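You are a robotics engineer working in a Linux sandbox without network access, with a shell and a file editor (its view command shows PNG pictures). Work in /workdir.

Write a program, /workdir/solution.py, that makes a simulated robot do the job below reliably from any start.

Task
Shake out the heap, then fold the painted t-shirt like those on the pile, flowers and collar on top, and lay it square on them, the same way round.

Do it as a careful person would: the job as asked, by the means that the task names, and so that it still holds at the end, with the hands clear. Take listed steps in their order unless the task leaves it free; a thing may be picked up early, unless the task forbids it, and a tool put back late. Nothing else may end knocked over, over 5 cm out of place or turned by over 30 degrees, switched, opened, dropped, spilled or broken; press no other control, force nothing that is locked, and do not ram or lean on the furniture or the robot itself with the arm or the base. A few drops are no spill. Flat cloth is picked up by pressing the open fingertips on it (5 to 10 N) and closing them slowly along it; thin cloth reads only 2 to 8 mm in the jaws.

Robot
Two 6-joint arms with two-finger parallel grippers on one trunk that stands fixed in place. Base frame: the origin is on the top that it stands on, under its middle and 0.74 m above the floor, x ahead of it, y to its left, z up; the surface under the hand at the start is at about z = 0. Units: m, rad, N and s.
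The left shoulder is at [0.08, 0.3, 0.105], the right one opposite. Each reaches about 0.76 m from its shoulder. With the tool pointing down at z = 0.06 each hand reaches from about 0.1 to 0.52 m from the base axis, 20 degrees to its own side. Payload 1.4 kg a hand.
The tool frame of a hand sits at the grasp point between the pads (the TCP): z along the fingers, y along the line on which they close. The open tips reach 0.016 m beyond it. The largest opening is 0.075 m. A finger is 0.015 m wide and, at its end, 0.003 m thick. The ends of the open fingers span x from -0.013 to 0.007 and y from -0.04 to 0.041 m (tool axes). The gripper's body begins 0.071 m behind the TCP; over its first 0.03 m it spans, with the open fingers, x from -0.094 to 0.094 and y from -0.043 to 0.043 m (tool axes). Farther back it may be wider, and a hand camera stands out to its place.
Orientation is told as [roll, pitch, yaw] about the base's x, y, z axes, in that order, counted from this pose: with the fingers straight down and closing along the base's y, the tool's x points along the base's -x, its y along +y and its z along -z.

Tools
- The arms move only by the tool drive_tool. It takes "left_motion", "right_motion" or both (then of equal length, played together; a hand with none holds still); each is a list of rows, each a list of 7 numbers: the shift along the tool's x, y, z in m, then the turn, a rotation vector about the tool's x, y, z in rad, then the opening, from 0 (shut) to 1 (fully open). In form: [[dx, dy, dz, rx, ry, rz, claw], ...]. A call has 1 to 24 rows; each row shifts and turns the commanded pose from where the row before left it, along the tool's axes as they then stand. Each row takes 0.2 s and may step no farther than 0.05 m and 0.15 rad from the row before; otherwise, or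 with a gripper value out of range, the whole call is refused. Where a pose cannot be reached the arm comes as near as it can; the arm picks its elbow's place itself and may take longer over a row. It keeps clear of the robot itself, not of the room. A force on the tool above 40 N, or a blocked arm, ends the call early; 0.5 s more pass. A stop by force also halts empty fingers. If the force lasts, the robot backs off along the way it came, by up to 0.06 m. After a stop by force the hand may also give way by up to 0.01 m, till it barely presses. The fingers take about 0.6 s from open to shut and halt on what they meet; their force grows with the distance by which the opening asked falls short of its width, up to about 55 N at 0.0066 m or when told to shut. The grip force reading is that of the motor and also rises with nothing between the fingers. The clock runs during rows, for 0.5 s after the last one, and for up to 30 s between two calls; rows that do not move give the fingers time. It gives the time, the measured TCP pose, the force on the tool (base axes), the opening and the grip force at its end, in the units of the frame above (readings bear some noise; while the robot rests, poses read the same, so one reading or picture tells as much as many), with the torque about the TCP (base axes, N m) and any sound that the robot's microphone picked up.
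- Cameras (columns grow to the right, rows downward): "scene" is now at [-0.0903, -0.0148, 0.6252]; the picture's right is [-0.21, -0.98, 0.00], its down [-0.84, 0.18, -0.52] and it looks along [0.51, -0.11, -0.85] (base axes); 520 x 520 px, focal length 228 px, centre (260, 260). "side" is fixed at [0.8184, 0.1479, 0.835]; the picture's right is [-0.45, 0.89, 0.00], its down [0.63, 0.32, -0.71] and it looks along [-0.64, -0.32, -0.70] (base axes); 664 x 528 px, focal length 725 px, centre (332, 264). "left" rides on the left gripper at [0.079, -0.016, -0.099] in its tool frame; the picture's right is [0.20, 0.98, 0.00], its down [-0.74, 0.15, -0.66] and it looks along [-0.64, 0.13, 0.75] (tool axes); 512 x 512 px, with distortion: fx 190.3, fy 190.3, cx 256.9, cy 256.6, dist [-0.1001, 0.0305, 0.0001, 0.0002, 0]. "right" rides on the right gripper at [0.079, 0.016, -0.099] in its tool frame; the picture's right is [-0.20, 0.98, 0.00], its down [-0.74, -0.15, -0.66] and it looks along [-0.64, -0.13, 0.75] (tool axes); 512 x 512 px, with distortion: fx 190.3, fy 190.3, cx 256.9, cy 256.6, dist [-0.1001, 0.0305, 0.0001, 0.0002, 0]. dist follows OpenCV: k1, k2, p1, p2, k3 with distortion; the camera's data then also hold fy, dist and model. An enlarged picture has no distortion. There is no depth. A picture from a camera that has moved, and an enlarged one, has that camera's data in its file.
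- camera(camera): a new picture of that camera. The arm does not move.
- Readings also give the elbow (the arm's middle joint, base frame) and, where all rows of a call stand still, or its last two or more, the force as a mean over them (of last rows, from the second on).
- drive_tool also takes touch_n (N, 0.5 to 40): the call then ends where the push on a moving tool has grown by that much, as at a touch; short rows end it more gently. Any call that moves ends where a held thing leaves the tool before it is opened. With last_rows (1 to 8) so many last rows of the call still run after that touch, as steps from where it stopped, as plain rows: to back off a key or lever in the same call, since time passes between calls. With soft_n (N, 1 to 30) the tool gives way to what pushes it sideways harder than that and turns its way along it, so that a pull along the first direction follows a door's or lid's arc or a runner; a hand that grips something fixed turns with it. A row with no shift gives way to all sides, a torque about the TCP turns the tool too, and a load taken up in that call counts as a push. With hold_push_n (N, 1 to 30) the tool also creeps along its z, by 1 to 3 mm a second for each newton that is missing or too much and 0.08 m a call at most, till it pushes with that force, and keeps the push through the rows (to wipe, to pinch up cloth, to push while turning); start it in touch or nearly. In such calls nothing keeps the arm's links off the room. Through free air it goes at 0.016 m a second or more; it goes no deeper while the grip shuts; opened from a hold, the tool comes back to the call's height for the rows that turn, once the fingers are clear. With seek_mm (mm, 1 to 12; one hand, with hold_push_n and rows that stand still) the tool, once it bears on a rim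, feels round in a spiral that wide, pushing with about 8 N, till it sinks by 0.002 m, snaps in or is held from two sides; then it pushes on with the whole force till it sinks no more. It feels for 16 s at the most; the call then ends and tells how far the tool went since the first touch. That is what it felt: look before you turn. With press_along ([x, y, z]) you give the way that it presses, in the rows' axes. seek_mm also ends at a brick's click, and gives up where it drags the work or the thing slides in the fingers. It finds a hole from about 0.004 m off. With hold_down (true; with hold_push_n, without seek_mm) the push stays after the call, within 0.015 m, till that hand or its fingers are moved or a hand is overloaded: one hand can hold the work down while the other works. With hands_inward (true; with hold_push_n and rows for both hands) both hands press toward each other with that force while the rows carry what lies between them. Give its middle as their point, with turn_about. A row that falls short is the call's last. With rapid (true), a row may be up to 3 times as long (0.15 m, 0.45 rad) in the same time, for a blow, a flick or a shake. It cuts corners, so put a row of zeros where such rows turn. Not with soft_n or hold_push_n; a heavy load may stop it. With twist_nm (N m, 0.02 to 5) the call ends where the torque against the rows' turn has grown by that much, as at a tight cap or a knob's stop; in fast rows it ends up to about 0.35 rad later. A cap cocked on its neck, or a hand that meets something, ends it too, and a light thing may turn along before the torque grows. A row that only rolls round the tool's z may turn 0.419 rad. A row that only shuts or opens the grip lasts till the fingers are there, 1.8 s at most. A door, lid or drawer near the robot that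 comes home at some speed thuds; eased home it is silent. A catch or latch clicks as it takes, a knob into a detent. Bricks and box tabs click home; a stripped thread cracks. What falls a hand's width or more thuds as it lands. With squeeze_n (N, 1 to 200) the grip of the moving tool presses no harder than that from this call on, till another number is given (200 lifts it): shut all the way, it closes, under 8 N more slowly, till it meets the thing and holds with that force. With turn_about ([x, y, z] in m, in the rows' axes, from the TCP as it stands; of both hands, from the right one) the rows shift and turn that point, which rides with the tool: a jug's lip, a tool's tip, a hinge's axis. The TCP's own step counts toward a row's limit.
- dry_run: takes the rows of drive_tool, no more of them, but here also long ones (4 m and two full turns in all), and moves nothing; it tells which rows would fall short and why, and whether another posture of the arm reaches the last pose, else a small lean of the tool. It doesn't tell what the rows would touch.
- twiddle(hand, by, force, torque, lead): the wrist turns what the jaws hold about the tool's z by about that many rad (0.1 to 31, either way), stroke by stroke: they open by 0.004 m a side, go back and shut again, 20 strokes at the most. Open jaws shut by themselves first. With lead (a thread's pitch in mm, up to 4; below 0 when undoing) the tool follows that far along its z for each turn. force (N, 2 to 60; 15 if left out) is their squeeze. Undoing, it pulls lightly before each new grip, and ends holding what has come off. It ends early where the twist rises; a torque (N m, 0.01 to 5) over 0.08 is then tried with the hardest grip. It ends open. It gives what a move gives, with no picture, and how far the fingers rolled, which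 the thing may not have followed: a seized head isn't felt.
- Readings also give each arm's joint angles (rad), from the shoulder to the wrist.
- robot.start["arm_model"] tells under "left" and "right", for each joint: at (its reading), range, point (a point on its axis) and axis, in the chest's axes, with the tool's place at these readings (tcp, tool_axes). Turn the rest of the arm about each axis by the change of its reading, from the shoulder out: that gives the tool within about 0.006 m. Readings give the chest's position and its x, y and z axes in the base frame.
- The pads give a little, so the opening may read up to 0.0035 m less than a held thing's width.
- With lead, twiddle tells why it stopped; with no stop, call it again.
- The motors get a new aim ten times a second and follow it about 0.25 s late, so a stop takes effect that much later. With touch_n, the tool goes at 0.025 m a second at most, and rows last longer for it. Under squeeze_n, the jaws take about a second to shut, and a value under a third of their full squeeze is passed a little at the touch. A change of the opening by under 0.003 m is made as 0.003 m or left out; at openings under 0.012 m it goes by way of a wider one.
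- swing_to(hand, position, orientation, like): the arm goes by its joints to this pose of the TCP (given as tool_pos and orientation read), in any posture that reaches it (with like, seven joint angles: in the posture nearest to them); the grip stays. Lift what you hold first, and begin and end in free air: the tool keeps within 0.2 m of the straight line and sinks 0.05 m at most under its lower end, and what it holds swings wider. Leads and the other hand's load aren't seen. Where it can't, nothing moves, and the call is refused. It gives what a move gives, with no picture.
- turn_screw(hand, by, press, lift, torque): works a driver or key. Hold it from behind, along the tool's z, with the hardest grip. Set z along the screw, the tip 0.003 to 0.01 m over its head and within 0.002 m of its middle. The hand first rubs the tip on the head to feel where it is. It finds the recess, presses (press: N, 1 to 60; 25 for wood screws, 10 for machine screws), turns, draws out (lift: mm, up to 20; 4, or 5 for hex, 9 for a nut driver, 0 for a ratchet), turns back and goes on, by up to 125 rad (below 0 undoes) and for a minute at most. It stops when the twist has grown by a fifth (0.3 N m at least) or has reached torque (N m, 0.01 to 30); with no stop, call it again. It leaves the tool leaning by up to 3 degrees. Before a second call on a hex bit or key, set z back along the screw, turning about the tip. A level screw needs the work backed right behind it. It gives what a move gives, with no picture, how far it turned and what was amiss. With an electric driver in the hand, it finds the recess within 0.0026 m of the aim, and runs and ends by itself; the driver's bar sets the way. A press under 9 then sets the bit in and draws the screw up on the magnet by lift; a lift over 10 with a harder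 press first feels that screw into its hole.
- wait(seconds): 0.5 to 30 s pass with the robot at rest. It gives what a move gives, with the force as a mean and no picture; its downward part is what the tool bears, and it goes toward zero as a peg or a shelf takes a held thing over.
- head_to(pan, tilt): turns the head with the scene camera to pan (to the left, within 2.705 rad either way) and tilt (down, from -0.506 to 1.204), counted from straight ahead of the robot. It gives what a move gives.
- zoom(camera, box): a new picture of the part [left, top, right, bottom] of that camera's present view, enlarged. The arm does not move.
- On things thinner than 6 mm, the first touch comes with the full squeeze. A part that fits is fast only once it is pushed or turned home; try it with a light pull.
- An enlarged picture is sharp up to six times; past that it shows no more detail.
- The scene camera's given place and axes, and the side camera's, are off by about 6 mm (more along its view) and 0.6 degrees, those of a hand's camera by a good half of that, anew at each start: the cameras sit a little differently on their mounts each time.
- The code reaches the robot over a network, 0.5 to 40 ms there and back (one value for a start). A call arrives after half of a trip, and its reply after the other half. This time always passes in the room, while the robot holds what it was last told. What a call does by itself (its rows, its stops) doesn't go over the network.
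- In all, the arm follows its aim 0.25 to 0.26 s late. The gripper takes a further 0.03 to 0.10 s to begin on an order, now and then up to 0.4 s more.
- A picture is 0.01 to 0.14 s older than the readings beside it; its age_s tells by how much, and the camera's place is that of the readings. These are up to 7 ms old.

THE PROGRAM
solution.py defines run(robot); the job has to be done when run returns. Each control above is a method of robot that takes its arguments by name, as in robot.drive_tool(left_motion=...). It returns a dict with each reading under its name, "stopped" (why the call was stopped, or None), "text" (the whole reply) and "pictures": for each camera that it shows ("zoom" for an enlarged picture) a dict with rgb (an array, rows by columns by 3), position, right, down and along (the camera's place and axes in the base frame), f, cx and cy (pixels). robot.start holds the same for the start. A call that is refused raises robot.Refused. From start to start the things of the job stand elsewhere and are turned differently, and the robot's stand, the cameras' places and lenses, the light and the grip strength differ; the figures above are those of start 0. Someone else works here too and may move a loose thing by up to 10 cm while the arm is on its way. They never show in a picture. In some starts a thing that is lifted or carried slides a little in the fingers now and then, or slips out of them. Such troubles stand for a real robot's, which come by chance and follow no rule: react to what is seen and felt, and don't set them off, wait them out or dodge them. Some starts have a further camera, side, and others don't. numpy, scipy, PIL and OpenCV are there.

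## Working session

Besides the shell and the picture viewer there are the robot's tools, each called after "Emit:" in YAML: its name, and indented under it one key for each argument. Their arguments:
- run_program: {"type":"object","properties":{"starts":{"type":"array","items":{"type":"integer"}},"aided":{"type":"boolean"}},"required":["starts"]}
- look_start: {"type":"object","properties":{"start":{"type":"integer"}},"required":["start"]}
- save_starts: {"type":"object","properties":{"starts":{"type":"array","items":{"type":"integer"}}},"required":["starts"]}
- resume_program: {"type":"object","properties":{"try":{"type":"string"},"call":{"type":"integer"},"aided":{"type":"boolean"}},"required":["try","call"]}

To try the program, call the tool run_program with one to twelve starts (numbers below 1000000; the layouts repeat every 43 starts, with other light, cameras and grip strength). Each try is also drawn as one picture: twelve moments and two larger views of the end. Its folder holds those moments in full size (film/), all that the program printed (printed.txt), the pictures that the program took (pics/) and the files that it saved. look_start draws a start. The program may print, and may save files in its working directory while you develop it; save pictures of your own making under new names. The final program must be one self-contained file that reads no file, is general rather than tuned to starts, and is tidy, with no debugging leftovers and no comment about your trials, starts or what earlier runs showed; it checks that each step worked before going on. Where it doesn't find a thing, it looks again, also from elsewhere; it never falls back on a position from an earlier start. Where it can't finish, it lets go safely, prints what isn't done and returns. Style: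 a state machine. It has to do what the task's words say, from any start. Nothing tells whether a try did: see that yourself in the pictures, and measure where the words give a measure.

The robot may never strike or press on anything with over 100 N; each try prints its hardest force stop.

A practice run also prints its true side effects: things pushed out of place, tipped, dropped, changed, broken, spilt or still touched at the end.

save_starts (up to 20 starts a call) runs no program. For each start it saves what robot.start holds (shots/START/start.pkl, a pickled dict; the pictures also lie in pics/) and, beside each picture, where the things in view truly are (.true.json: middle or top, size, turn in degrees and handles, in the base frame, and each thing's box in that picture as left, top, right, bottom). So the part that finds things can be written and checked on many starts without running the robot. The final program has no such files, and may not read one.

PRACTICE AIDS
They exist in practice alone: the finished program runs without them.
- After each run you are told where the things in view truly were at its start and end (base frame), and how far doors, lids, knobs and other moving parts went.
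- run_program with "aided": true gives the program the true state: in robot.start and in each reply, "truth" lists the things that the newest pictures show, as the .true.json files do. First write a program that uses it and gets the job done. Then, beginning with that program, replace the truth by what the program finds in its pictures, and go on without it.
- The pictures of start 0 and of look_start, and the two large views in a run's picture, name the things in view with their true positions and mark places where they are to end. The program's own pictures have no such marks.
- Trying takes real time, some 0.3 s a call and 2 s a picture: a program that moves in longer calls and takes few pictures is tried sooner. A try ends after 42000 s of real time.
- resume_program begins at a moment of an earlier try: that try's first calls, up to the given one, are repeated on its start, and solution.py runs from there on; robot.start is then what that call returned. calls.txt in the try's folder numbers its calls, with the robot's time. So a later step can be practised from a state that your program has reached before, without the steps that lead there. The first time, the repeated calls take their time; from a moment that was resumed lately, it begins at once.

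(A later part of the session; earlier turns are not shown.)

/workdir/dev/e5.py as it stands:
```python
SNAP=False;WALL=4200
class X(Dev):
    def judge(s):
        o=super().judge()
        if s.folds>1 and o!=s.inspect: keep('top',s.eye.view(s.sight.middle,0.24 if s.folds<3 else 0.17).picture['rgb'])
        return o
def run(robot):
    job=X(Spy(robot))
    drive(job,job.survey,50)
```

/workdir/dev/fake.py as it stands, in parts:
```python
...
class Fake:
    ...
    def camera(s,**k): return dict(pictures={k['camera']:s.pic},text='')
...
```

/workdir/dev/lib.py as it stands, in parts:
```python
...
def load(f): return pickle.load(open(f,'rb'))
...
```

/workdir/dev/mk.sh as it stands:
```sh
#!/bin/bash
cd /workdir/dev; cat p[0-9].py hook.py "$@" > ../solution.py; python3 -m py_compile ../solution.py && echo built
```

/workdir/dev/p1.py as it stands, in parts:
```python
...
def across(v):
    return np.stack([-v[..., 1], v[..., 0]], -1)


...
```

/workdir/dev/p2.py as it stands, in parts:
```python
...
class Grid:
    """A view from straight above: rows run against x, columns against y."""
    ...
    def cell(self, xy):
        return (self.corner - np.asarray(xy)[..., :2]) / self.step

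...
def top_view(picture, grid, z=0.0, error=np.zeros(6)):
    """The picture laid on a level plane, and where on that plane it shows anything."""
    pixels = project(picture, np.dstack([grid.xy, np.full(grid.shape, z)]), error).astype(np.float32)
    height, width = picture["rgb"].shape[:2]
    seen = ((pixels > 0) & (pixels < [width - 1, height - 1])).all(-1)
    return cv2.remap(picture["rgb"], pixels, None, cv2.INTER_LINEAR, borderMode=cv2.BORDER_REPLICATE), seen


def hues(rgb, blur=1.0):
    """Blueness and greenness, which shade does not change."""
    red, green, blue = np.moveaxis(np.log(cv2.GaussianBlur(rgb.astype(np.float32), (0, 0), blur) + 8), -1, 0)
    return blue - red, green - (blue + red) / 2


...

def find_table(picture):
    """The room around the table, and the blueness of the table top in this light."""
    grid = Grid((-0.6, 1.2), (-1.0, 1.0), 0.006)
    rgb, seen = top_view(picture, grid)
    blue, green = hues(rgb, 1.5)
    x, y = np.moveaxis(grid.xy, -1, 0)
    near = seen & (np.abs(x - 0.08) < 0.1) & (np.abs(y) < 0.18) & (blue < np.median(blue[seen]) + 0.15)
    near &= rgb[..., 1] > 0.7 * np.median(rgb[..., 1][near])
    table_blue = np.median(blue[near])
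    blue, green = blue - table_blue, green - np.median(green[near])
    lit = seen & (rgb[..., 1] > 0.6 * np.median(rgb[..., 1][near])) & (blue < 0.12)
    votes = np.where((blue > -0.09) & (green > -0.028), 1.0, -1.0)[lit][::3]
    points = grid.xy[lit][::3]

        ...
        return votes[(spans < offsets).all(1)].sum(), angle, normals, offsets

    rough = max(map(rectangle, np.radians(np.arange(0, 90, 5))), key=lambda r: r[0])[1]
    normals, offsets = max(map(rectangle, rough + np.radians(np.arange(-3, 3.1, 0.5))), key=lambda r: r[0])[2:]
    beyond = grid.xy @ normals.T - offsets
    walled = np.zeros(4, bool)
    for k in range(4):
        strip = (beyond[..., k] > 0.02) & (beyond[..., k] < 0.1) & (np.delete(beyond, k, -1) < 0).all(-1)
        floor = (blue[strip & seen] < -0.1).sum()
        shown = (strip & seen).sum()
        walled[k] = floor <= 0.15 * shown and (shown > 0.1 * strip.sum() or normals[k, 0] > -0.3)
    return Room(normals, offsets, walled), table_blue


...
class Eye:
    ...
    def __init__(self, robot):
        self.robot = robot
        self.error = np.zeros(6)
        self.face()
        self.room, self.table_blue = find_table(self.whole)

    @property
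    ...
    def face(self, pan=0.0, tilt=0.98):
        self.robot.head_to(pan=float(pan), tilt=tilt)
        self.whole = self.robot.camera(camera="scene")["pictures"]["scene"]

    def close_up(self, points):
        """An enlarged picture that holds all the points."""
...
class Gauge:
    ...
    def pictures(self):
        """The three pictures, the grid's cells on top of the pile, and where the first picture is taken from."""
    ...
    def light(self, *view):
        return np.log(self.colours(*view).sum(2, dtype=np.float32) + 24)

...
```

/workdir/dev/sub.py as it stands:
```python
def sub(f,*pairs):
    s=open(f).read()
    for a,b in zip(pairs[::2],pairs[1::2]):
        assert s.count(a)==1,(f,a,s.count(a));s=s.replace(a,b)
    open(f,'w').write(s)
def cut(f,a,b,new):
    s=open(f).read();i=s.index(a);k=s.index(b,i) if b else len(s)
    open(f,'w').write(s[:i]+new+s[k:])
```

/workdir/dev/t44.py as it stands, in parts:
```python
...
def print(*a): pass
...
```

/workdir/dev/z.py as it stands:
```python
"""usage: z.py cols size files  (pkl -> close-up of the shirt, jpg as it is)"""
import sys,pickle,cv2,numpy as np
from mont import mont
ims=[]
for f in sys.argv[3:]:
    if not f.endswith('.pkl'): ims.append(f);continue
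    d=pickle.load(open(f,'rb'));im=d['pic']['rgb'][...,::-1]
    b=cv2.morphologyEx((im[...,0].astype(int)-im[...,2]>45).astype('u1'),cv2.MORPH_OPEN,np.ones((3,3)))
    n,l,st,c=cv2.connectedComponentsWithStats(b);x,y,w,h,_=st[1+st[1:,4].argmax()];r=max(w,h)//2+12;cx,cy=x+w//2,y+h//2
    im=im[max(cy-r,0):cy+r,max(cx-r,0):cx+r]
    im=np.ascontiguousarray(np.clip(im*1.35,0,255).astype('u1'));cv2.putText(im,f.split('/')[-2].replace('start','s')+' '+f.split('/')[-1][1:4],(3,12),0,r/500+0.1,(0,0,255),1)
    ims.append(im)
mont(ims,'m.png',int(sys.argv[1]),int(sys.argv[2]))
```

```bash
cd /workdir/dev; cat lib.py; cat mont.py; python3 - <<'E'
import sub
sub.sub('p2.py','''def find_table(picture):
    """The room around the table, and the blueness of the table top in this light."""
    grid = Grid((-0.6, 1.2), (-1.0, 1.0), 0.006)
    rgb, seen = top_view(picture, grid)
    blue, green = hues(rgb, 1.5)
''','''def find_table(pictures):
    """The room around the table, and the blueness of the table top in this light; the later pictures count first."""
    grid = Grid((-0.8, 1.2), (-1.0, 1.0), 0.006)
    rgb, seen = top_view(pictures[0], grid)
    for picture in pictures[1:]:
        more, shown = top_view(picture, grid)
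        rgb[shown], seen = more[shown], seen | shown
    blue, green = hues(rgb, 1.5)
''','''        floor = (blue[strip & seen] < -0.1).sum()
        shown = (strip & seen).sum()
        walled[k] = floor <= 0.15 * shown and (shown > 0.1 * strip.sum() or normals[k, 0] > -0.3)
''','''        floor = (blue[strip & seen] < -0.1).sum()
        shown = (strip & seen).sum()
        walled[k] = floor <= 0.15 * shown and (shown > 0.1 * strip.sum() or normals[k, 0] > -0.85)
''','''        self.face()
        self.room, self.table_blue = find_table(self.whole)
''','''        self.room, self.table_blue = find_table([self.face(pan) for pan in (-1.6, 1.6, 0.0)])
''','''        self.whole = self.robot.camera(camera="scene")["pictures"]["scene"]
''','''        self.whole = self.robot.camera(camera="scene")["pictures"]["scene"]
        return self.whole
''')
E
cat > t56.py <<'E'
exec(open('lib.py').read())
import glob
ims=[]
for f in sorted(glob.glob('../runs/090*/pans.pkl')):
    P=pickle.load(open(f,'rb'));room,tb=find_table(P);r0,tb0=find_table(P[-1:])
    grid=Grid((-0.8,1.2),(-1,1),0.006);rgb,seen=top_view(P[0],grid);rgb=rgb*seen[...,None]
    for p in P[1:]:
        m,s=top_view(p,grid);rgb[s]=m[s]
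    im=np.ascontiguousarray(rgb[...,::-1])
    for n,o,w in zip(room.normals,room.offsets,room.walled):
        cv2.line(im,*[tuple(grid.cell(n*o+t*across(n))[::-1].astype(int).tolist()) for t in(-1,1)],(0,0,255) if w else (0,255,0),1)
    cv2.putText(im,f.split('/')[2],(5,20),0,0.6,(0,0,255));ims.append(im)
    print(f.split('/')[2],room.normals[0].round(2),room.offsets,room.walled,round(tb,3),'| single',r0.offsets,r0.walled,round(tb0,3))
cv2.imwrite('m.png',cv2.resize(np.vstack([np.hstack(ims[i:i+4]) for i in range(0,12,4)]),None,fx=1.4,fy=1.4))
E
./mk.sh e3.py e5.py; python3 t56.py
```

```text
import pickle,sys,glob,json,os
for f in sorted(glob.glob('/workdir/dev/p[0-9].py')): exec(open(f).read())
from mont import mont
np.set_printoptions(precision=3,suppress=True,linewidth=200)
def mkeye(run):
    d=pickle.load(open(run+'/cal.pkl','rb'));e=Eye.__new__(Eye)
    e.error,e.table_blue,e.whole=d['err'],d['tb'],d['whole'];r=d['room'];e.room=Room(r['normals'],r['offsets'],r['walled'])
    return e
def load(f): return pickle.load(open(f,'rb'))
def start_of(r): return int(r.rstrip('/').split('start')[-1])
def true_pile(s): return max([t for t in json.load(open(f'/workdir/shots/{s}/pics/000_scene.true.json'))['things'] if t['name'].startswith('folded')],key=lambda t:t['centre'][2])
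import sys,cv2,numpy as np,os
def mont(files,out,cols=3,size=520):
    ims=[]
    for f in files:
        im=cv2.imread(f) if isinstance(f,str) else f
        k=size/max(im.shape[:2]);im=cv2.resize(im,None,fx=k,fy=k,interpolation=cv2.INTER_AREA if k<1 else cv2.INTER_CUBIC)
        c=np.zeros((size,size,3),'u1');c[:im.shape[0],:im.shape[1]]=im[:size,:size]
        if isinstance(f,str): cv2.putText(c,os.path.basename(f)[:-4],(4,16),0,0.55,(0,0,255),2)
        ims.append(c)
    while len(ims)%cols: ims.append(ims[0]*0)
    cv2.imwrite(out,np.vstack([np.hstack(ims[i:i+cols]) for i in range(0,len(ims),cols)]))
if __name__=='__main__':
    mont(sys.argv[3:],'/workdir/dev/m.png',int(sys.argv[1]),int(sys.argv[2]))
built
090_start0 [0.71 0.7 ] [0.44  0.65  0.405 0.815] [False False  True  True] 0.042 | single [0.44  0.525 0.41  0.815] [False  True  True  True] 0.042
090_start10 [1.   0.01] [0.75  0.395 0.695 0.445] [ True False False  True] -0.006 | single [0.75  0.39  0.27  0.435] [ True False False  True] -0.006
090_start11 [0.71 0.7 ] [0.81  0.24  0.655 0.605] [ True False False  True] 0.017 | single [0.815 0.245 0.44  0.6  ] [ True False  True  True] 0.017
090_start13 [0.71 0.7 ] [0.7   0.235 0.765 0.61 ] [ True False False  True] 0.07 | single [0.7   0.23  0.55  0.615] [ True False  True  True] 0.07
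090_start15 [0.7  0.71] [0.44 0.7  0.39 0.75] [False False  True  True] -0.005 | single [0.435 0.465 0.39  0.75 ] [False  True  True  True] -0.004
090_start16 [0.7  0.71] [0.445 0.7   0.405 0.765] [False False  True  True] 0.125 | single [0.44  0.505 0.41  0.765] [False  True  True  True] 0.125
090_start2 [1. 0.] [0.765 0.395 0.71  0.45 ] [ True False False  True] 0.204 | single [0.765 0.405 0.305 0.45 ] [ True False False  True] 0.204
090_start20 [0.71 0.71] [0.395 0.755 0.455 0.69 ] [False False  True  True] 0.143 | single [0.395 0.525 0.455 0.695] [False  True  True  True] 0.143
090_start23 [0.71 0.71] [0.445 0.705 0.4   0.77 ] [False False  True  True] -0.0 | single [0.445 0.455 0.4   0.77 ] [False  True  True  True] -0.0
090_start32 [0.71 0.71] [0.445 0.705 0.4   0.76 ] [False False  True  True] 0.018 | single [0.445 0.47  0.4   0.755] [False  True  True  True] 0.018
090_start7 [0.71 0.71] [0.45  0.705 0.4   0.785] [False False  True  True] 0.173 | single [0.445 0.505 0.4   0.79 ] [False  True  True  True] 0.173
090_start9 [1.   0.02] [0.765 0.4   0.705 0.445] [ True False False  True] 0.085 | single [0.765 0.4   0.215 0.435] [ True False False  True] 0.085
```

View /workdir/dev/m.png

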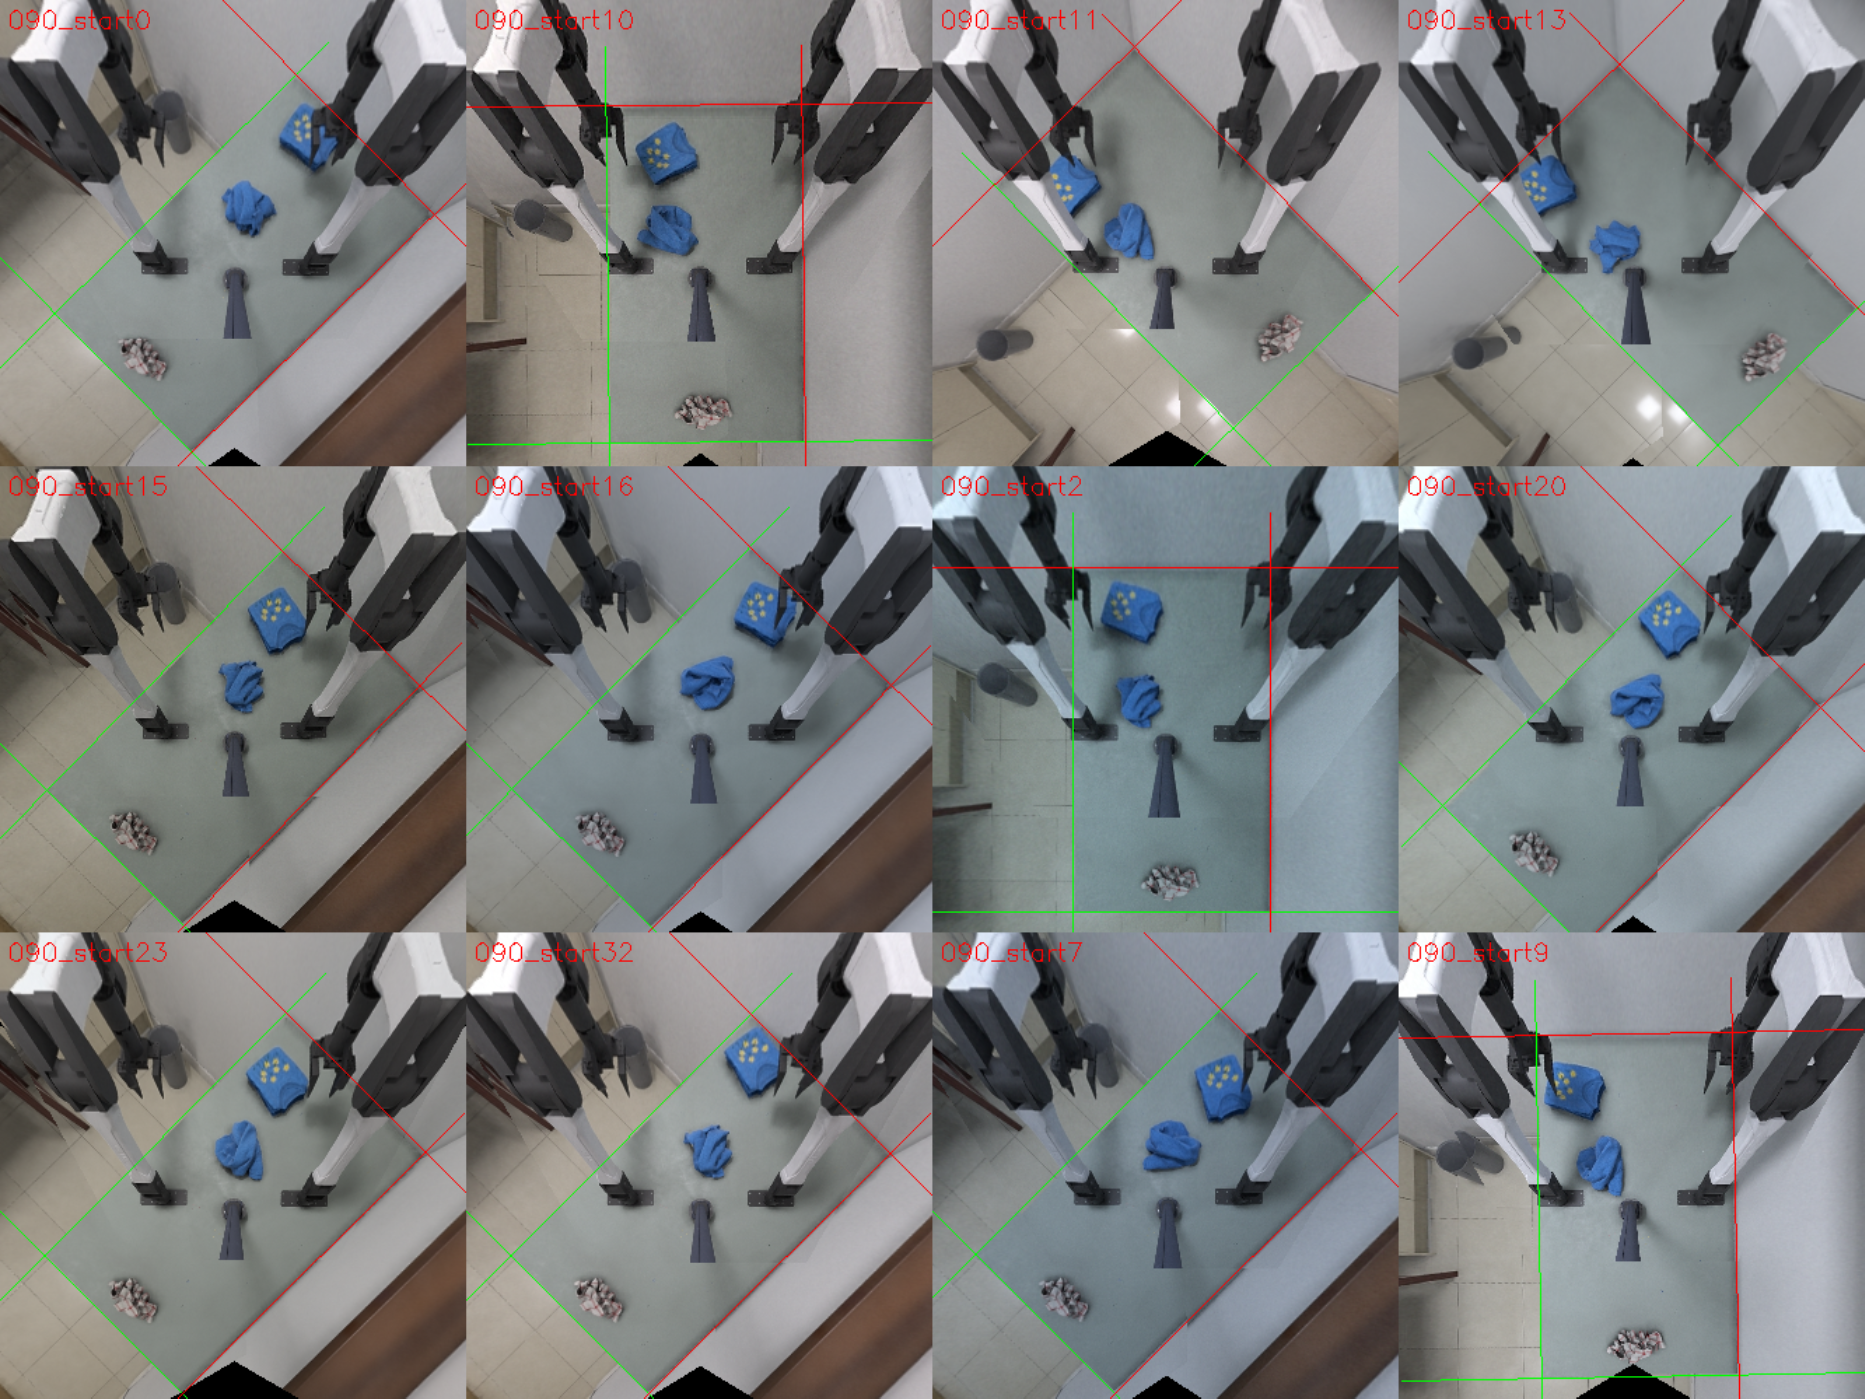

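```bash
cd /workdir/dev; python3 - <<'E'
import sub
sub.sub('p2.py','''        floor = (blue[strip & seen] < -0.1).sum()
        shown = (strip & seen).sum()
        walled[k] = floor <= 0.15 * shown and (shown > 0.1 * strip.sum() or normals[k, 0] > -0.85)
''','''        walled[k] = (blue[strip & seen] < -0.1).sum() <= 0.15 * (strip & seen).sum()
''')
E
grep -n -m1 SETBACK ../runs/089_start10/log.txt; awk '/SETBACK/{c++} {a[NR]=$0} c==2{for(i=NR-22;i<=NR;i++)print a[i]; exit}' ../runs/089_start10/log.txt | cut -c1-520; echo; awk '/SETBACK/{c++} {a[NR]=$0} c==2{for(i=NR-16;i<=NR;i++)print a[i]; exit}' ../runs/089_start2/log.txt | cut -c1-300;  echo; awk '/SETBACK/{c++} {a[NR]=$0} c==1{for(i=NR-6;i<=NR;i++)print a[i]; exit}' ../runs/089_start3/log.txt | cut -c1-620; grep -h '!!' ../runs/089_start*/log.txt | sed 's/.*!!//' | cut -c1-250 | sed -E 's/[0-9.]+/N/g' | sort | uniq -c | sort -rn | head -20
```

```text
236:SETBACK a hand fell short
  [lag [-0.  7. -2.] [ 6. -3.  2.] tip [0.168 0.153 0.142] [ 0.456 -0.187  0.138] 0
  [130 drive_tool wall 10 dt 0.7 t 192.1] L [0.1639, 0.1582, 0.1591] F[2.8, -2.4, 1.1] w 0.004 R [0.4671, -0.1931, 0.1576] F[2.1, 4.1, 1.6] w 0.0026
  [lag [-7. 16. -3.] [10. -8.  2.] tip [0.162 0.16  0.143] [ 0.466 -0.199  0.138] 0
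SPAN 0.477 [[0.0, -0.1, 0.1], [0.3, -0.0, -1.4]] w [0.004, 0.0026]
SITE ['left', 'right'] [ 0.33  -0.225] 72.0 1.37 cpu 0.09
  [131 drive_tool wall 33 dt 2.3 t 194.4] L [0.2083, 0.1702, 0.3617] F[1.0, -0.9, -0.9] w 0.004 R [0.6397, 0.0154, 0.3603] F[-7.2, -2.3, -2.8] w 0.0024
  [lag [-7.  1.  1.] [ 7. -9.  5.] tip [0.212 0.161 0.349] [0.652 0.024 0.345] 0
  [132 drive_tool wall 26 dt 2.0 t 196.4] L [0.2062, 0.1718, 0.3601] F[2.8, -2.2, -1.1] w 0.004 R [0.6388, 0.0175, 0.3531] F[-7.6, -1.0, -2.8] w 0.0024
  [lag [-5. -0.  2.] [  8. -11.  13.] tip [0.21  0.163 0.348] [0.65  0.026 0.337] 0
  [133 drive_tool wall 39 dt 3.1 t 199.5] L [0.1168, -0.1554, 0.0886] F[1.4, 3.8, -0.8] w 0.004 R [0.5526, -0.2819, 0.0555] F[-3.5, -1.0, -0.5] w 0.0024
  [lag [-11.   4.  -2.] [ 9. -5.  2.] tip [ 0.114 -0.155  0.072] [ 0.548 -0.294  0.038] 0
  [134 drive_tool wall 15 dt 2.4 t 201.9] L [0.0998, -0.1444, 0.1434] F[-0.3, 2.0, -1.3] w 0.03 R [0.5573, -0.2764, 0.1169] F[4.5, 0.6, 1.3] w 0.0298
  [lag [2. 1. 5.] [-1.  1.  3.] tip [ 0.097 -0.144  0.127] [ 0.555 -0.289  0.099] 0
STATE judge call 134 t 201.9 wall 2587
  [135 drive_tool wall 1 dt 1.3 t 203.2] L [0.1772, -0.1164, 0.1498] F[1.5, -5.7, 3.0] w 0.03 R [0.5605, -0.2593, 0.1248] F[1.0, -0.2, 0.6] w 0.0298 !! ['left hand out of reach, approached as far as the arm can: row 4 (row 4: the arm would meet the other arm; short by 0.009 m and 0.0 rad)']
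  [136 swing_to wall 0 dt 0.7 t 203.9]
  [137 swing_to wall 1 dt 0.8 t 204.7]
SETBACK a hand fell short
STATE recover call 137 t 204.7 wall 2589
STATE judge call 137 t 204.7 wall 2589
  [138 drive_tool wall 1 dt 0.7 t 205.4] L [0.1791, -0.1158, 0.149] F[0.2, -0.9, 0.3] w 0.03 R [0.5606, -0.2593, 0.1243] F[6.7, 1.5, 1.6] w 0.0298 !! ['left hand out of reach, approached as far as the arm can: row 1 (row 1: the arm would meet the other arm; short by 0.021 m and 0.017 rad)', 'right hand out of reach, approached as far as the arm can: row 1 (row 1: the arm would meet the other arm; short by 0.005 m and 0.052 rad)']
  [139 swing_to wall 1 dt 0.7 t 206.1]
SETBACK a hand fell short

  [130 drive_tool wall 69 dt 2.3 t 209.8] L [0.282, 0.1572, 0.0215] F[0.5, 1.1, 16.4] w 0.0035 R [0.1468, 0.1228, 0.025] F[0.5, -1.9, 12.4] w 0.0035
  [lag [-11.  19. -22.] [ -5.  -4. -31.] tip [0.273 0.157 0.006] [0.146 0.111 0.008] 0
  [131 drive_tool wall 32 dt 1.1 t 210.9] L [0.2685, 0.1621, 0.0368] F[-0.4, 0.9, -1.4] w 0.0023 R [0.145, 0.1237, 0.0396] F[-1.9, -4.6, -1.7] w 0.0035
  [lag [3. 4. 3.] [-2.  2.  2.] tip [0.258 0.162 0.022] [0.144 0.112 0.023] 0
  [132 drive_tool wall 110 dt 4.6 t 215.5] L [0.405, -0.1494, 0.0752] F[-7.3, 5.7, -1.2] w 0.0023 R [0.2756, -0.1851, 0.0701] F[2.2, 2.4, 0.2] w 0.0035
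  [lag [ 3. -1.  1.] [-0. -5. -0.] tip [ 0.399 -0.151  0.056] [ 0.275 -0.203  0.058] 0
  [133 drive_tool wall 36 dt 1.1 t 216.6] L [0.4279, -0.1984, 0.0564] F[-7.7, 6.2, -0.7] w 0.0023 R [0.3005, -0.2386, 0.0472] F[0.3, 1.2, 2.9] w 0.0035
  [lag [ 3.  0. -0.] [-2. -5. -0.] tip [ 0.423 -0.201  0.036] [ 0.297 -0.256  0.035] 0
  [134 drive_tool wall 60 dt 2.2 t 218.8] L [0.4441, -0.2314, 0.0994] F[5.0, -4.3, 1.3] w 0.0296 R [0.3123, -0.2746, 0.0946] F[-1.1, 0.0, -0.6] w 0.03
  [lag [-2.  0.  6.] [ 2. -0.  2.] tip [ 0.441 -0.236  0.079] [ 0.309 -0.292  0.083] 0
STATE judge call 134 t 218.8 wall 2019
  faults [0.091] {'left': array([0.32, 0.33, 0.16]), 'right': array([ 0.59, -0.19,  0.16])}
SETBACK the arms have no clear way
STATE recover call 134 t 218.8 wall 2021
STATE judge call 134 t 218.8 wall 2021
  faults [0.091] {'left': array([0.32, 0.33, 0.16]), 'right': array([ 0.59, -0.19,  0.16])}
SETBACK the arms have no clear way

STATE spread call 117 t 165.9 wall 1593
STATE rehang call 117 t 165.9 wall 1593
PINCH {'left': (array([ 0.092, -0.065]), array([ 0.07,  0.52, -1.71])), 'right': (array([0.533, 0.01 ]), array([ 0.51, -0.13, -0.23]))}
  [118 drive_tool wall 3 dt 3.8 t 169.7] L [0.1104, -0.061, 0.1017] F[-1.1, 0.1, 0.5] w 0.0389 R [0.5301, 0.0008, 0.1071] F[-1.7, -1.0, -1.1] w 0.0389 !! ['left hand out of reach, approached as far as the arm can: row 14 (row 14: the arm would meet the other arm; short by 0.009 m and 0.017 rad)']
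  [119 swing_to wall 1 dt 0.7 t 170.4]
  [120 swing_to wall 0 dt 0.8 t 171.2]
SETBACK a hand fell short
     11  ['hardest press of base, trunk or arm so far: N N']
      7  ['left hand out of reach, approached as far as the arm can: row N (row N: the arm would meet the other arm; short by N m and N rad)', 'right hand out of reach, approached as far as the arm can: row N (row N: the arm would meet the other arm;
      3  ['left hand out of reach, approached as far as the arm can: row N (row N: the arm would meet the other arm; short by N m and N rad)']
      2  ['the right forearm leant on something, up to N N']
      2  ['the right forearm leant on something, up to N N', 'hardest press of base, trunk or arm so far: N N']
      2  ['stopped in row N (right hand): the held thing left the tool; the commanded pose is now the measured one']
      2  ['stopped in row N (left hand): the held thing left the tool; the commanded pose is now the measured one']
      1  ['the right forearm leant on something, up to N N', 'stopped in row N (right hand): the arm was blocked (forearm on something outside); the commanded pose is now the measured one']
      1  ['the right forearm leant on something, up to N N', 'hardest press of base, trunk or arm so far: N N', 'stopped in row N (right hand): the arm was blocked (upper arm on something outside); the commanded pose is now the measured one']
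      1  ['right hand out of reach, approached as far as the arm can: row N (row N: the arm would meet the other arm; short by N m and N rad)']
```

```bash
cd /workdir/dev; python3 z.py 4 450 ../runs/089_start3/k015_top.jpg ../runs/089_start12/k008_top.jpg ../runs/089_start18/k011_top.jpg ../runs/089_start23/k010_top.jpg ../runs/089_start3/k013_top.jpg ../runs/089_start12/k006_top.jpg ../runs/089_start18/k009_top.jpg ../runs/089_start23/k008_top.jpg; for s in 3 12 18 23 0 14; do echo "=== $s"; awk '/STATE fold_half/,/STATE judge/' ../runs/089_start$s/log.txt | grep -v drive_tool | cut -c1-200|head -16; done
```

```text
=== 3
STATE fold_half call 175 t 301.5 wall 2802
  course 1.3 6.2 0.0 [[-0.0, 0.1, -1.4], [0.3, 0.1, 0.3]]
  course 1.8 6.0 0.0 [[-0.0, 0.2, -1.4], [0.1, -0.3, -1.3]]
  course 2.6 3.2 0.0 [[0.0, -0.2, 1.6], [0.5, -0.0, -0.1]]
  course 4.9 4.3 0.0 [[-0.0, -0.1, 1.2], [0.5, -0.4, -0.7]]
PINCH {'left': (array([0.294, 0.213]), array([-0.02,  0.1 , -1.41])), 'right': (array([0.176, 0.169]), array([0.3 , 0.08, 0.26]))}
  [lag [3. 0. 1.] [ 2. -0. -0.] tip [0.291 0.213 0.054] [0.174 0.169 0.055] 0
  [lag [  3.   7. -17.] [ -1. -16. -36.] tip [0.292 0.214 0.003] [0.175 0.169 0.009] 0
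  [lag [ -9.  13. -17.] [ -9. -15. -38.] tip [0.304 0.208 0.003] [0.182 0.166 0.009] 0
  [lag [5. 2. 4.] [-1.  2. -1.] tip [0.292 0.211 0.021] [0.179 0.166 0.026] 0
  [lag [ 5. -5.  5.] [ 3. -5. -2.] tip [ 0.416 -0.111  0.052] [ 0.293 -0.157  0.059] 0
  [lag [ 3. -5.  6.] [ 1. -5. -2.] tip [ 0.441 -0.165  0.034] [ 0.316 -0.212  0.036] 0
  [lag [ 1. -2. 13.] [ 1. -1.  1.] tip [ 0.455 -0.205  0.078] [ 0.328 -0.253  0.082] 0
STATE judge call 183 t 327.6 wall 2994
=== 12
STATE fold_half call 119 t 177.5 wall 1557
  course 3.4 4.8 0.004 [[-0.1, 0.2, -1.2], [0.5, -0.2, -0.4]]
  course 3.5 5.8 0.0 [[-0.0, 0.1, -1.5], [0.3, -0.4, -0.9]]
  course 6.9 3.9 0.0 [[-0.1, -0.2, 0.9], [0.5, -0.4, -0.6]]
PINCH {'left': (array([0.248, 0.235]), array([-0.  ,  0.1 , -1.54])), 'right': (array([0.135, 0.173]), array([ 0.3 , -0.44, -0.94]))}
  [lag [0. 1. 1.] [-2.  1.  1.] tip [0.248 0.235 0.054] [0.137 0.172 0.054] 0
  [lag [ -4.   6. -15.] [ -0. -21. -38.] tip [0.25  0.237 0.003] [0.134 0.176 0.009] 0
  [lag [-12.  11. -16.] [ -5. -32. -41.] tip [0.257 0.233 0.003] [0.139 0.185 0.01 ] 0
  [lag [1. 3. 1.] [-2. -0.  2.] tip [0.247 0.233 0.024] [0.135 0.174 0.023] 0
  [lag [ 3. -1. -2.] [ 0. -3.  2.] tip [ 0.406 -0.049  0.057] [ 0.293 -0.118  0.054] 0
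  [lag [ 5. -3. -4.] [-1. -7. -1.] tip [ 0.431 -0.091  0.038] [ 0.318 -0.161  0.038] 0
  [lag [1. 2. 4.] [3. 2. 1.] tip [ 0.457 -0.132  0.077] [ 0.332 -0.208  0.082] 0
STATE judge call 127 t 201.0 wall 1936
=== 18
STATE fold_half call 156 t 251.2 wall 2575
  course 1.2 6.5 0.009 [[-0.0, 0.1, -1.4], [0.2, 0.0, 0.2]]
  course 1.5 4.4 0.0 [[0.1, -0.1, -1.0], [0.1, -0.3, 1.8]]
  course 1.6 24.6 0.034 [[-0.1, 0.3, -1.4], [0.1, -0.3, -1.3]]
  course 1.7 3.9 0.0 [[-0.0, -0.1, 1.3], [0.3, -0.1, -0.2]]
  course 2.9 5.3 0.0 [[0.0, -0.0, 1.0], [0.2, -0.4, -1.0]]
PINCH {'left': (array([0.16 , 0.112]), array([-0.03, -0.1 ,  1.31])), 'right': (array([0.286, 0.141]), array([ 0.31, -0.05, -0.17]))}
  [lag [ 0. -2.  0.] [-1.  2.  3.] tip [0.159 0.114 0.055] [0.287 0.139 0.052] 0
  [lag [ -4.   4. -16.] [ -9. -11. -33.] tip [0.158 0.106 0.004] [0.286 0.139 0.005] 0
  [lag [ -8.   4. -17.] [-11. -15. -36.] tip [0.161 0.106 0.004] [0.287 0.141 0.005] 0
  [lag [-1.  2.  1.] [-0.  4.  3.] tip [0.161 0.108 0.024] [0.285 0.14  0.022] 0
  [lag [ 3. -1. -0.] [-1.  1. -0.] tip [ 0.231 -0.225  0.057] [ 0.369 -0.201  0.057] 0
  [lag [ 2. -1. -4.] [-1.  2.  0.] tip [ 0.246 -0.276  0.038] [ 0.379 -0.251  0.034] 0
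  [lag [ 2.  2. -2.] [ 2. -1.  4.] tip [ 0.253 -0.319  0.083] [ 0.386 -0.287  0.081] 0
STATE judge call 164 t 274.9 wall 2741
=== 23
STATE fold_half call 148 t 234.9 wall 2395
  course 2.0 4.3 0.0 [[-0.0, 0.1, -1.4], [0.2, -0.3, -1.0]]
  course 2.2 3.9 0.0 [[0.0, -0.2, 1.7], [0.4, -0.0, -0.1]]
  course 2.3 4.9 0.0 [[0.0, -0.1, -1.2], [0.4, 0.1, 0.2]]
  course 3.7 4.0 0.0 [[-0.0, -0.1, 1.5], [0.4, -0.3, -0.7]]
PINCH {'left': (array([0.312, 0.185]), array([-0.02,  0.1 , -1.4 ])), 'right': (array([0.182, 0.172]), array([ 0.16, -0.27, -1.03]))}
  [lag [-4.  1. -4.] [-0.  2.  1.] tip [0.317 0.183 0.059] [0.182 0.17  0.054] 0
  [lag [ -3.   9. -17.] [ -1. -12. -37.] tip [0.309 0.185 0.002] [0.18  0.173 0.011] 0
  [lag [-10.  15. -18.] [  2.  -9. -39.] tip [0.316 0.18  0.002] [0.178 0.168 0.01 ] 0
  [lag [1. 4. 1.] [1. 1. 1.] tip [0.307 0.182 0.024] [0.181 0.173 0.024] 0
  [lag [-2. -1. -2.] [-0.  1.  0.] tip [ 0.352 -0.161  0.059] [ 0.214 -0.177  0.057] 0
  [lag [-1. -3. -4.] [-2. -1. -0.] tip [ 0.355 -0.213  0.037] [ 0.219 -0.226  0.036] 0
  [lag [-3. -0.  4.] [ 1. -2.  4.] tip [ 0.363 -0.257  0.077] [ 0.219 -0.267  0.08 ] 0
STATE judge call 155 t 256.0 wall 2580
=== 0
STATE fold_half call 157 t 244.9 wall 2358
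  course 1.0 5.0 0.002 [[-0.0, 0.1, -1.4], [0.2, 0.1, 0.5]]
  course 1.6 7.2 0.0 [[-0.0, 0.2, -1.4], [0.1, -0.3, -1.4]]
  course 1.8 3.4 0.0 [[-0.0, -0.2, 1.5], [0.4, -0.0, -0.0]]
  course 3.6 4.4 0.0 [[-0.0, -0.1, 1.2], [0.3, -0.4, -0.8]]
PINCH {'left': (array([0.167, 0.144]), array([-0.01, -0.21,  1.54])), 'right': (array([0.299, 0.183]), array([ 0.42, -0.02, -0.04]))}
  [lag [ 1.  1. -2.] [-1.  0. -1.] tip [0.166 0.143 0.057] [0.3   0.182 0.056] 0
  [lag [ -7.   1. -19.] [-11. -21. -42.] tip [0.167 0.142 0.006] [0.3   0.184 0.008] 0
  [lag [-17.  11. -19.] [-16. -22. -46.] tip [0.176 0.133 0.005] [0.304 0.183 0.008] 0
  [lag [-2. -0.  0.] [-1.  0.  0.] tip [0.17  0.145 0.025] [0.299 0.183 0.025] 0
  [lag [-1. -3. -7.] [ 2. -1. -1.] tip [ 0.26  -0.182  0.063] [ 0.397 -0.146  0.058] 0
  [lag [ 0. -5. -7.] [ 2. -1. -2.] tip [ 0.273 -0.232  0.035] [ 0.414 -0.196  0.035] 0
  [lag [ 3. -2.  4.] [2. 1. 5.] tip [ 0.282 -0.275  0.074] [ 0.425 -0.236  0.078] 0
STATE judge call 164 t 264.9 wall 2566
=== 14
STATE fold_half call 195 t 343.9 wall 3670
  course 3.4 4.2 0.0 [[-0.1, 0.2, -1.2], [0.5, -0.2, -0.5]]
  course 3.5 6.5 0.0 [[0.0, -0.0, -1.5], [0.3, -0.4, -1.0]]
PINCH {'left': (array([0.249, 0.241]), array([-0.08,  0.19, -1.17])), 'right': (array([0.135, 0.174]), array([ 0.47, -0.25, -0.45]))}
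  [lag [-0. -3.  2.] [-3.  3.  3.] tip [0.249 0.244 0.053] [0.138 0.171 0.052] 0
  [lag [  2.   4. -17.] [ -6. -33. -40.] tip [0.25  0.242 0.004] [0.135 0.186 0.009] 0
  [lag [ -5.  12. -18.] [ -7. -39. -42.] tip [0.257 0.235 0.004] [0.136 0.189 0.008] 0
  [lag [3. 1. 2.] [-3. -2.  1.] tip [0.246 0.238 0.023] [0.135 0.18  0.024] 0
  [lag [ 6. -2.  1.] [-5. -5. -1.] tip [ 0.418 -0.049  0.055] [ 0.314 -0.124  0.058] 0
  [lag [ 9. -0. -0.] [-5. -7. -1.] tip [ 0.447 -0.096  0.036] [ 0.335 -0.173  0.035] 0
  [lag [ 3. -1.  2.] [-2. -2.  4.] tip [ 0.476 -0.128  0.083] [ 0.351 -0.214  0.08 ] 0
STATE judge call 202 t 363.2 wall 3948
```

View /workdir/dev/m.png

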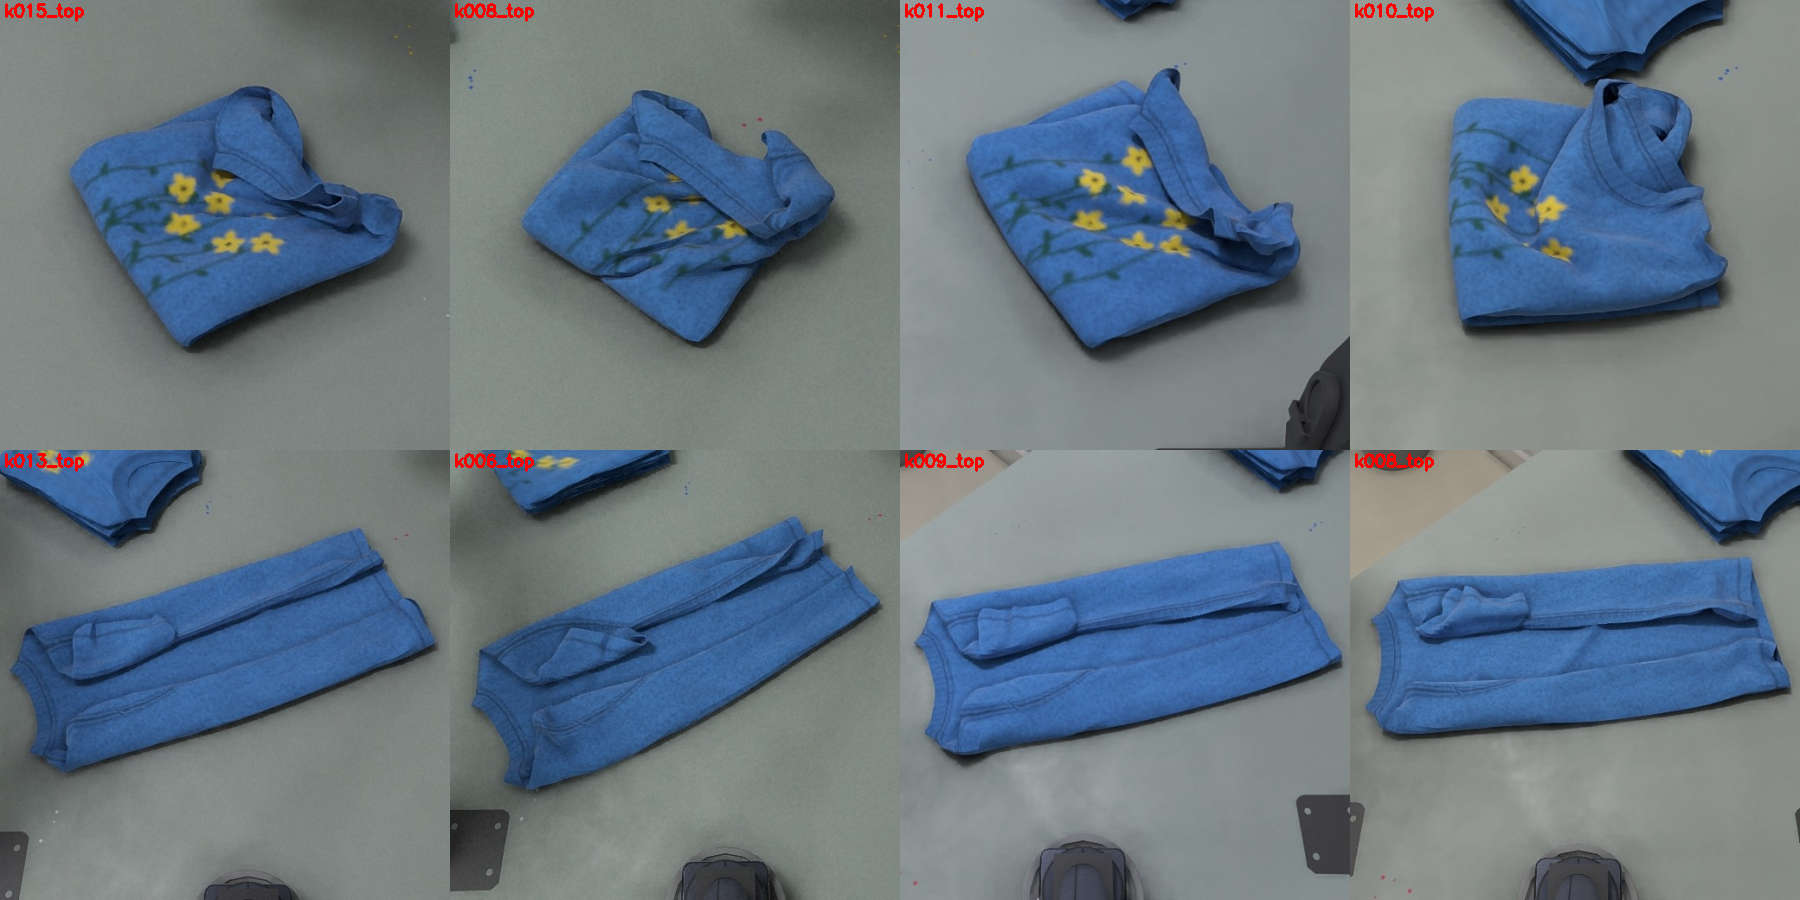

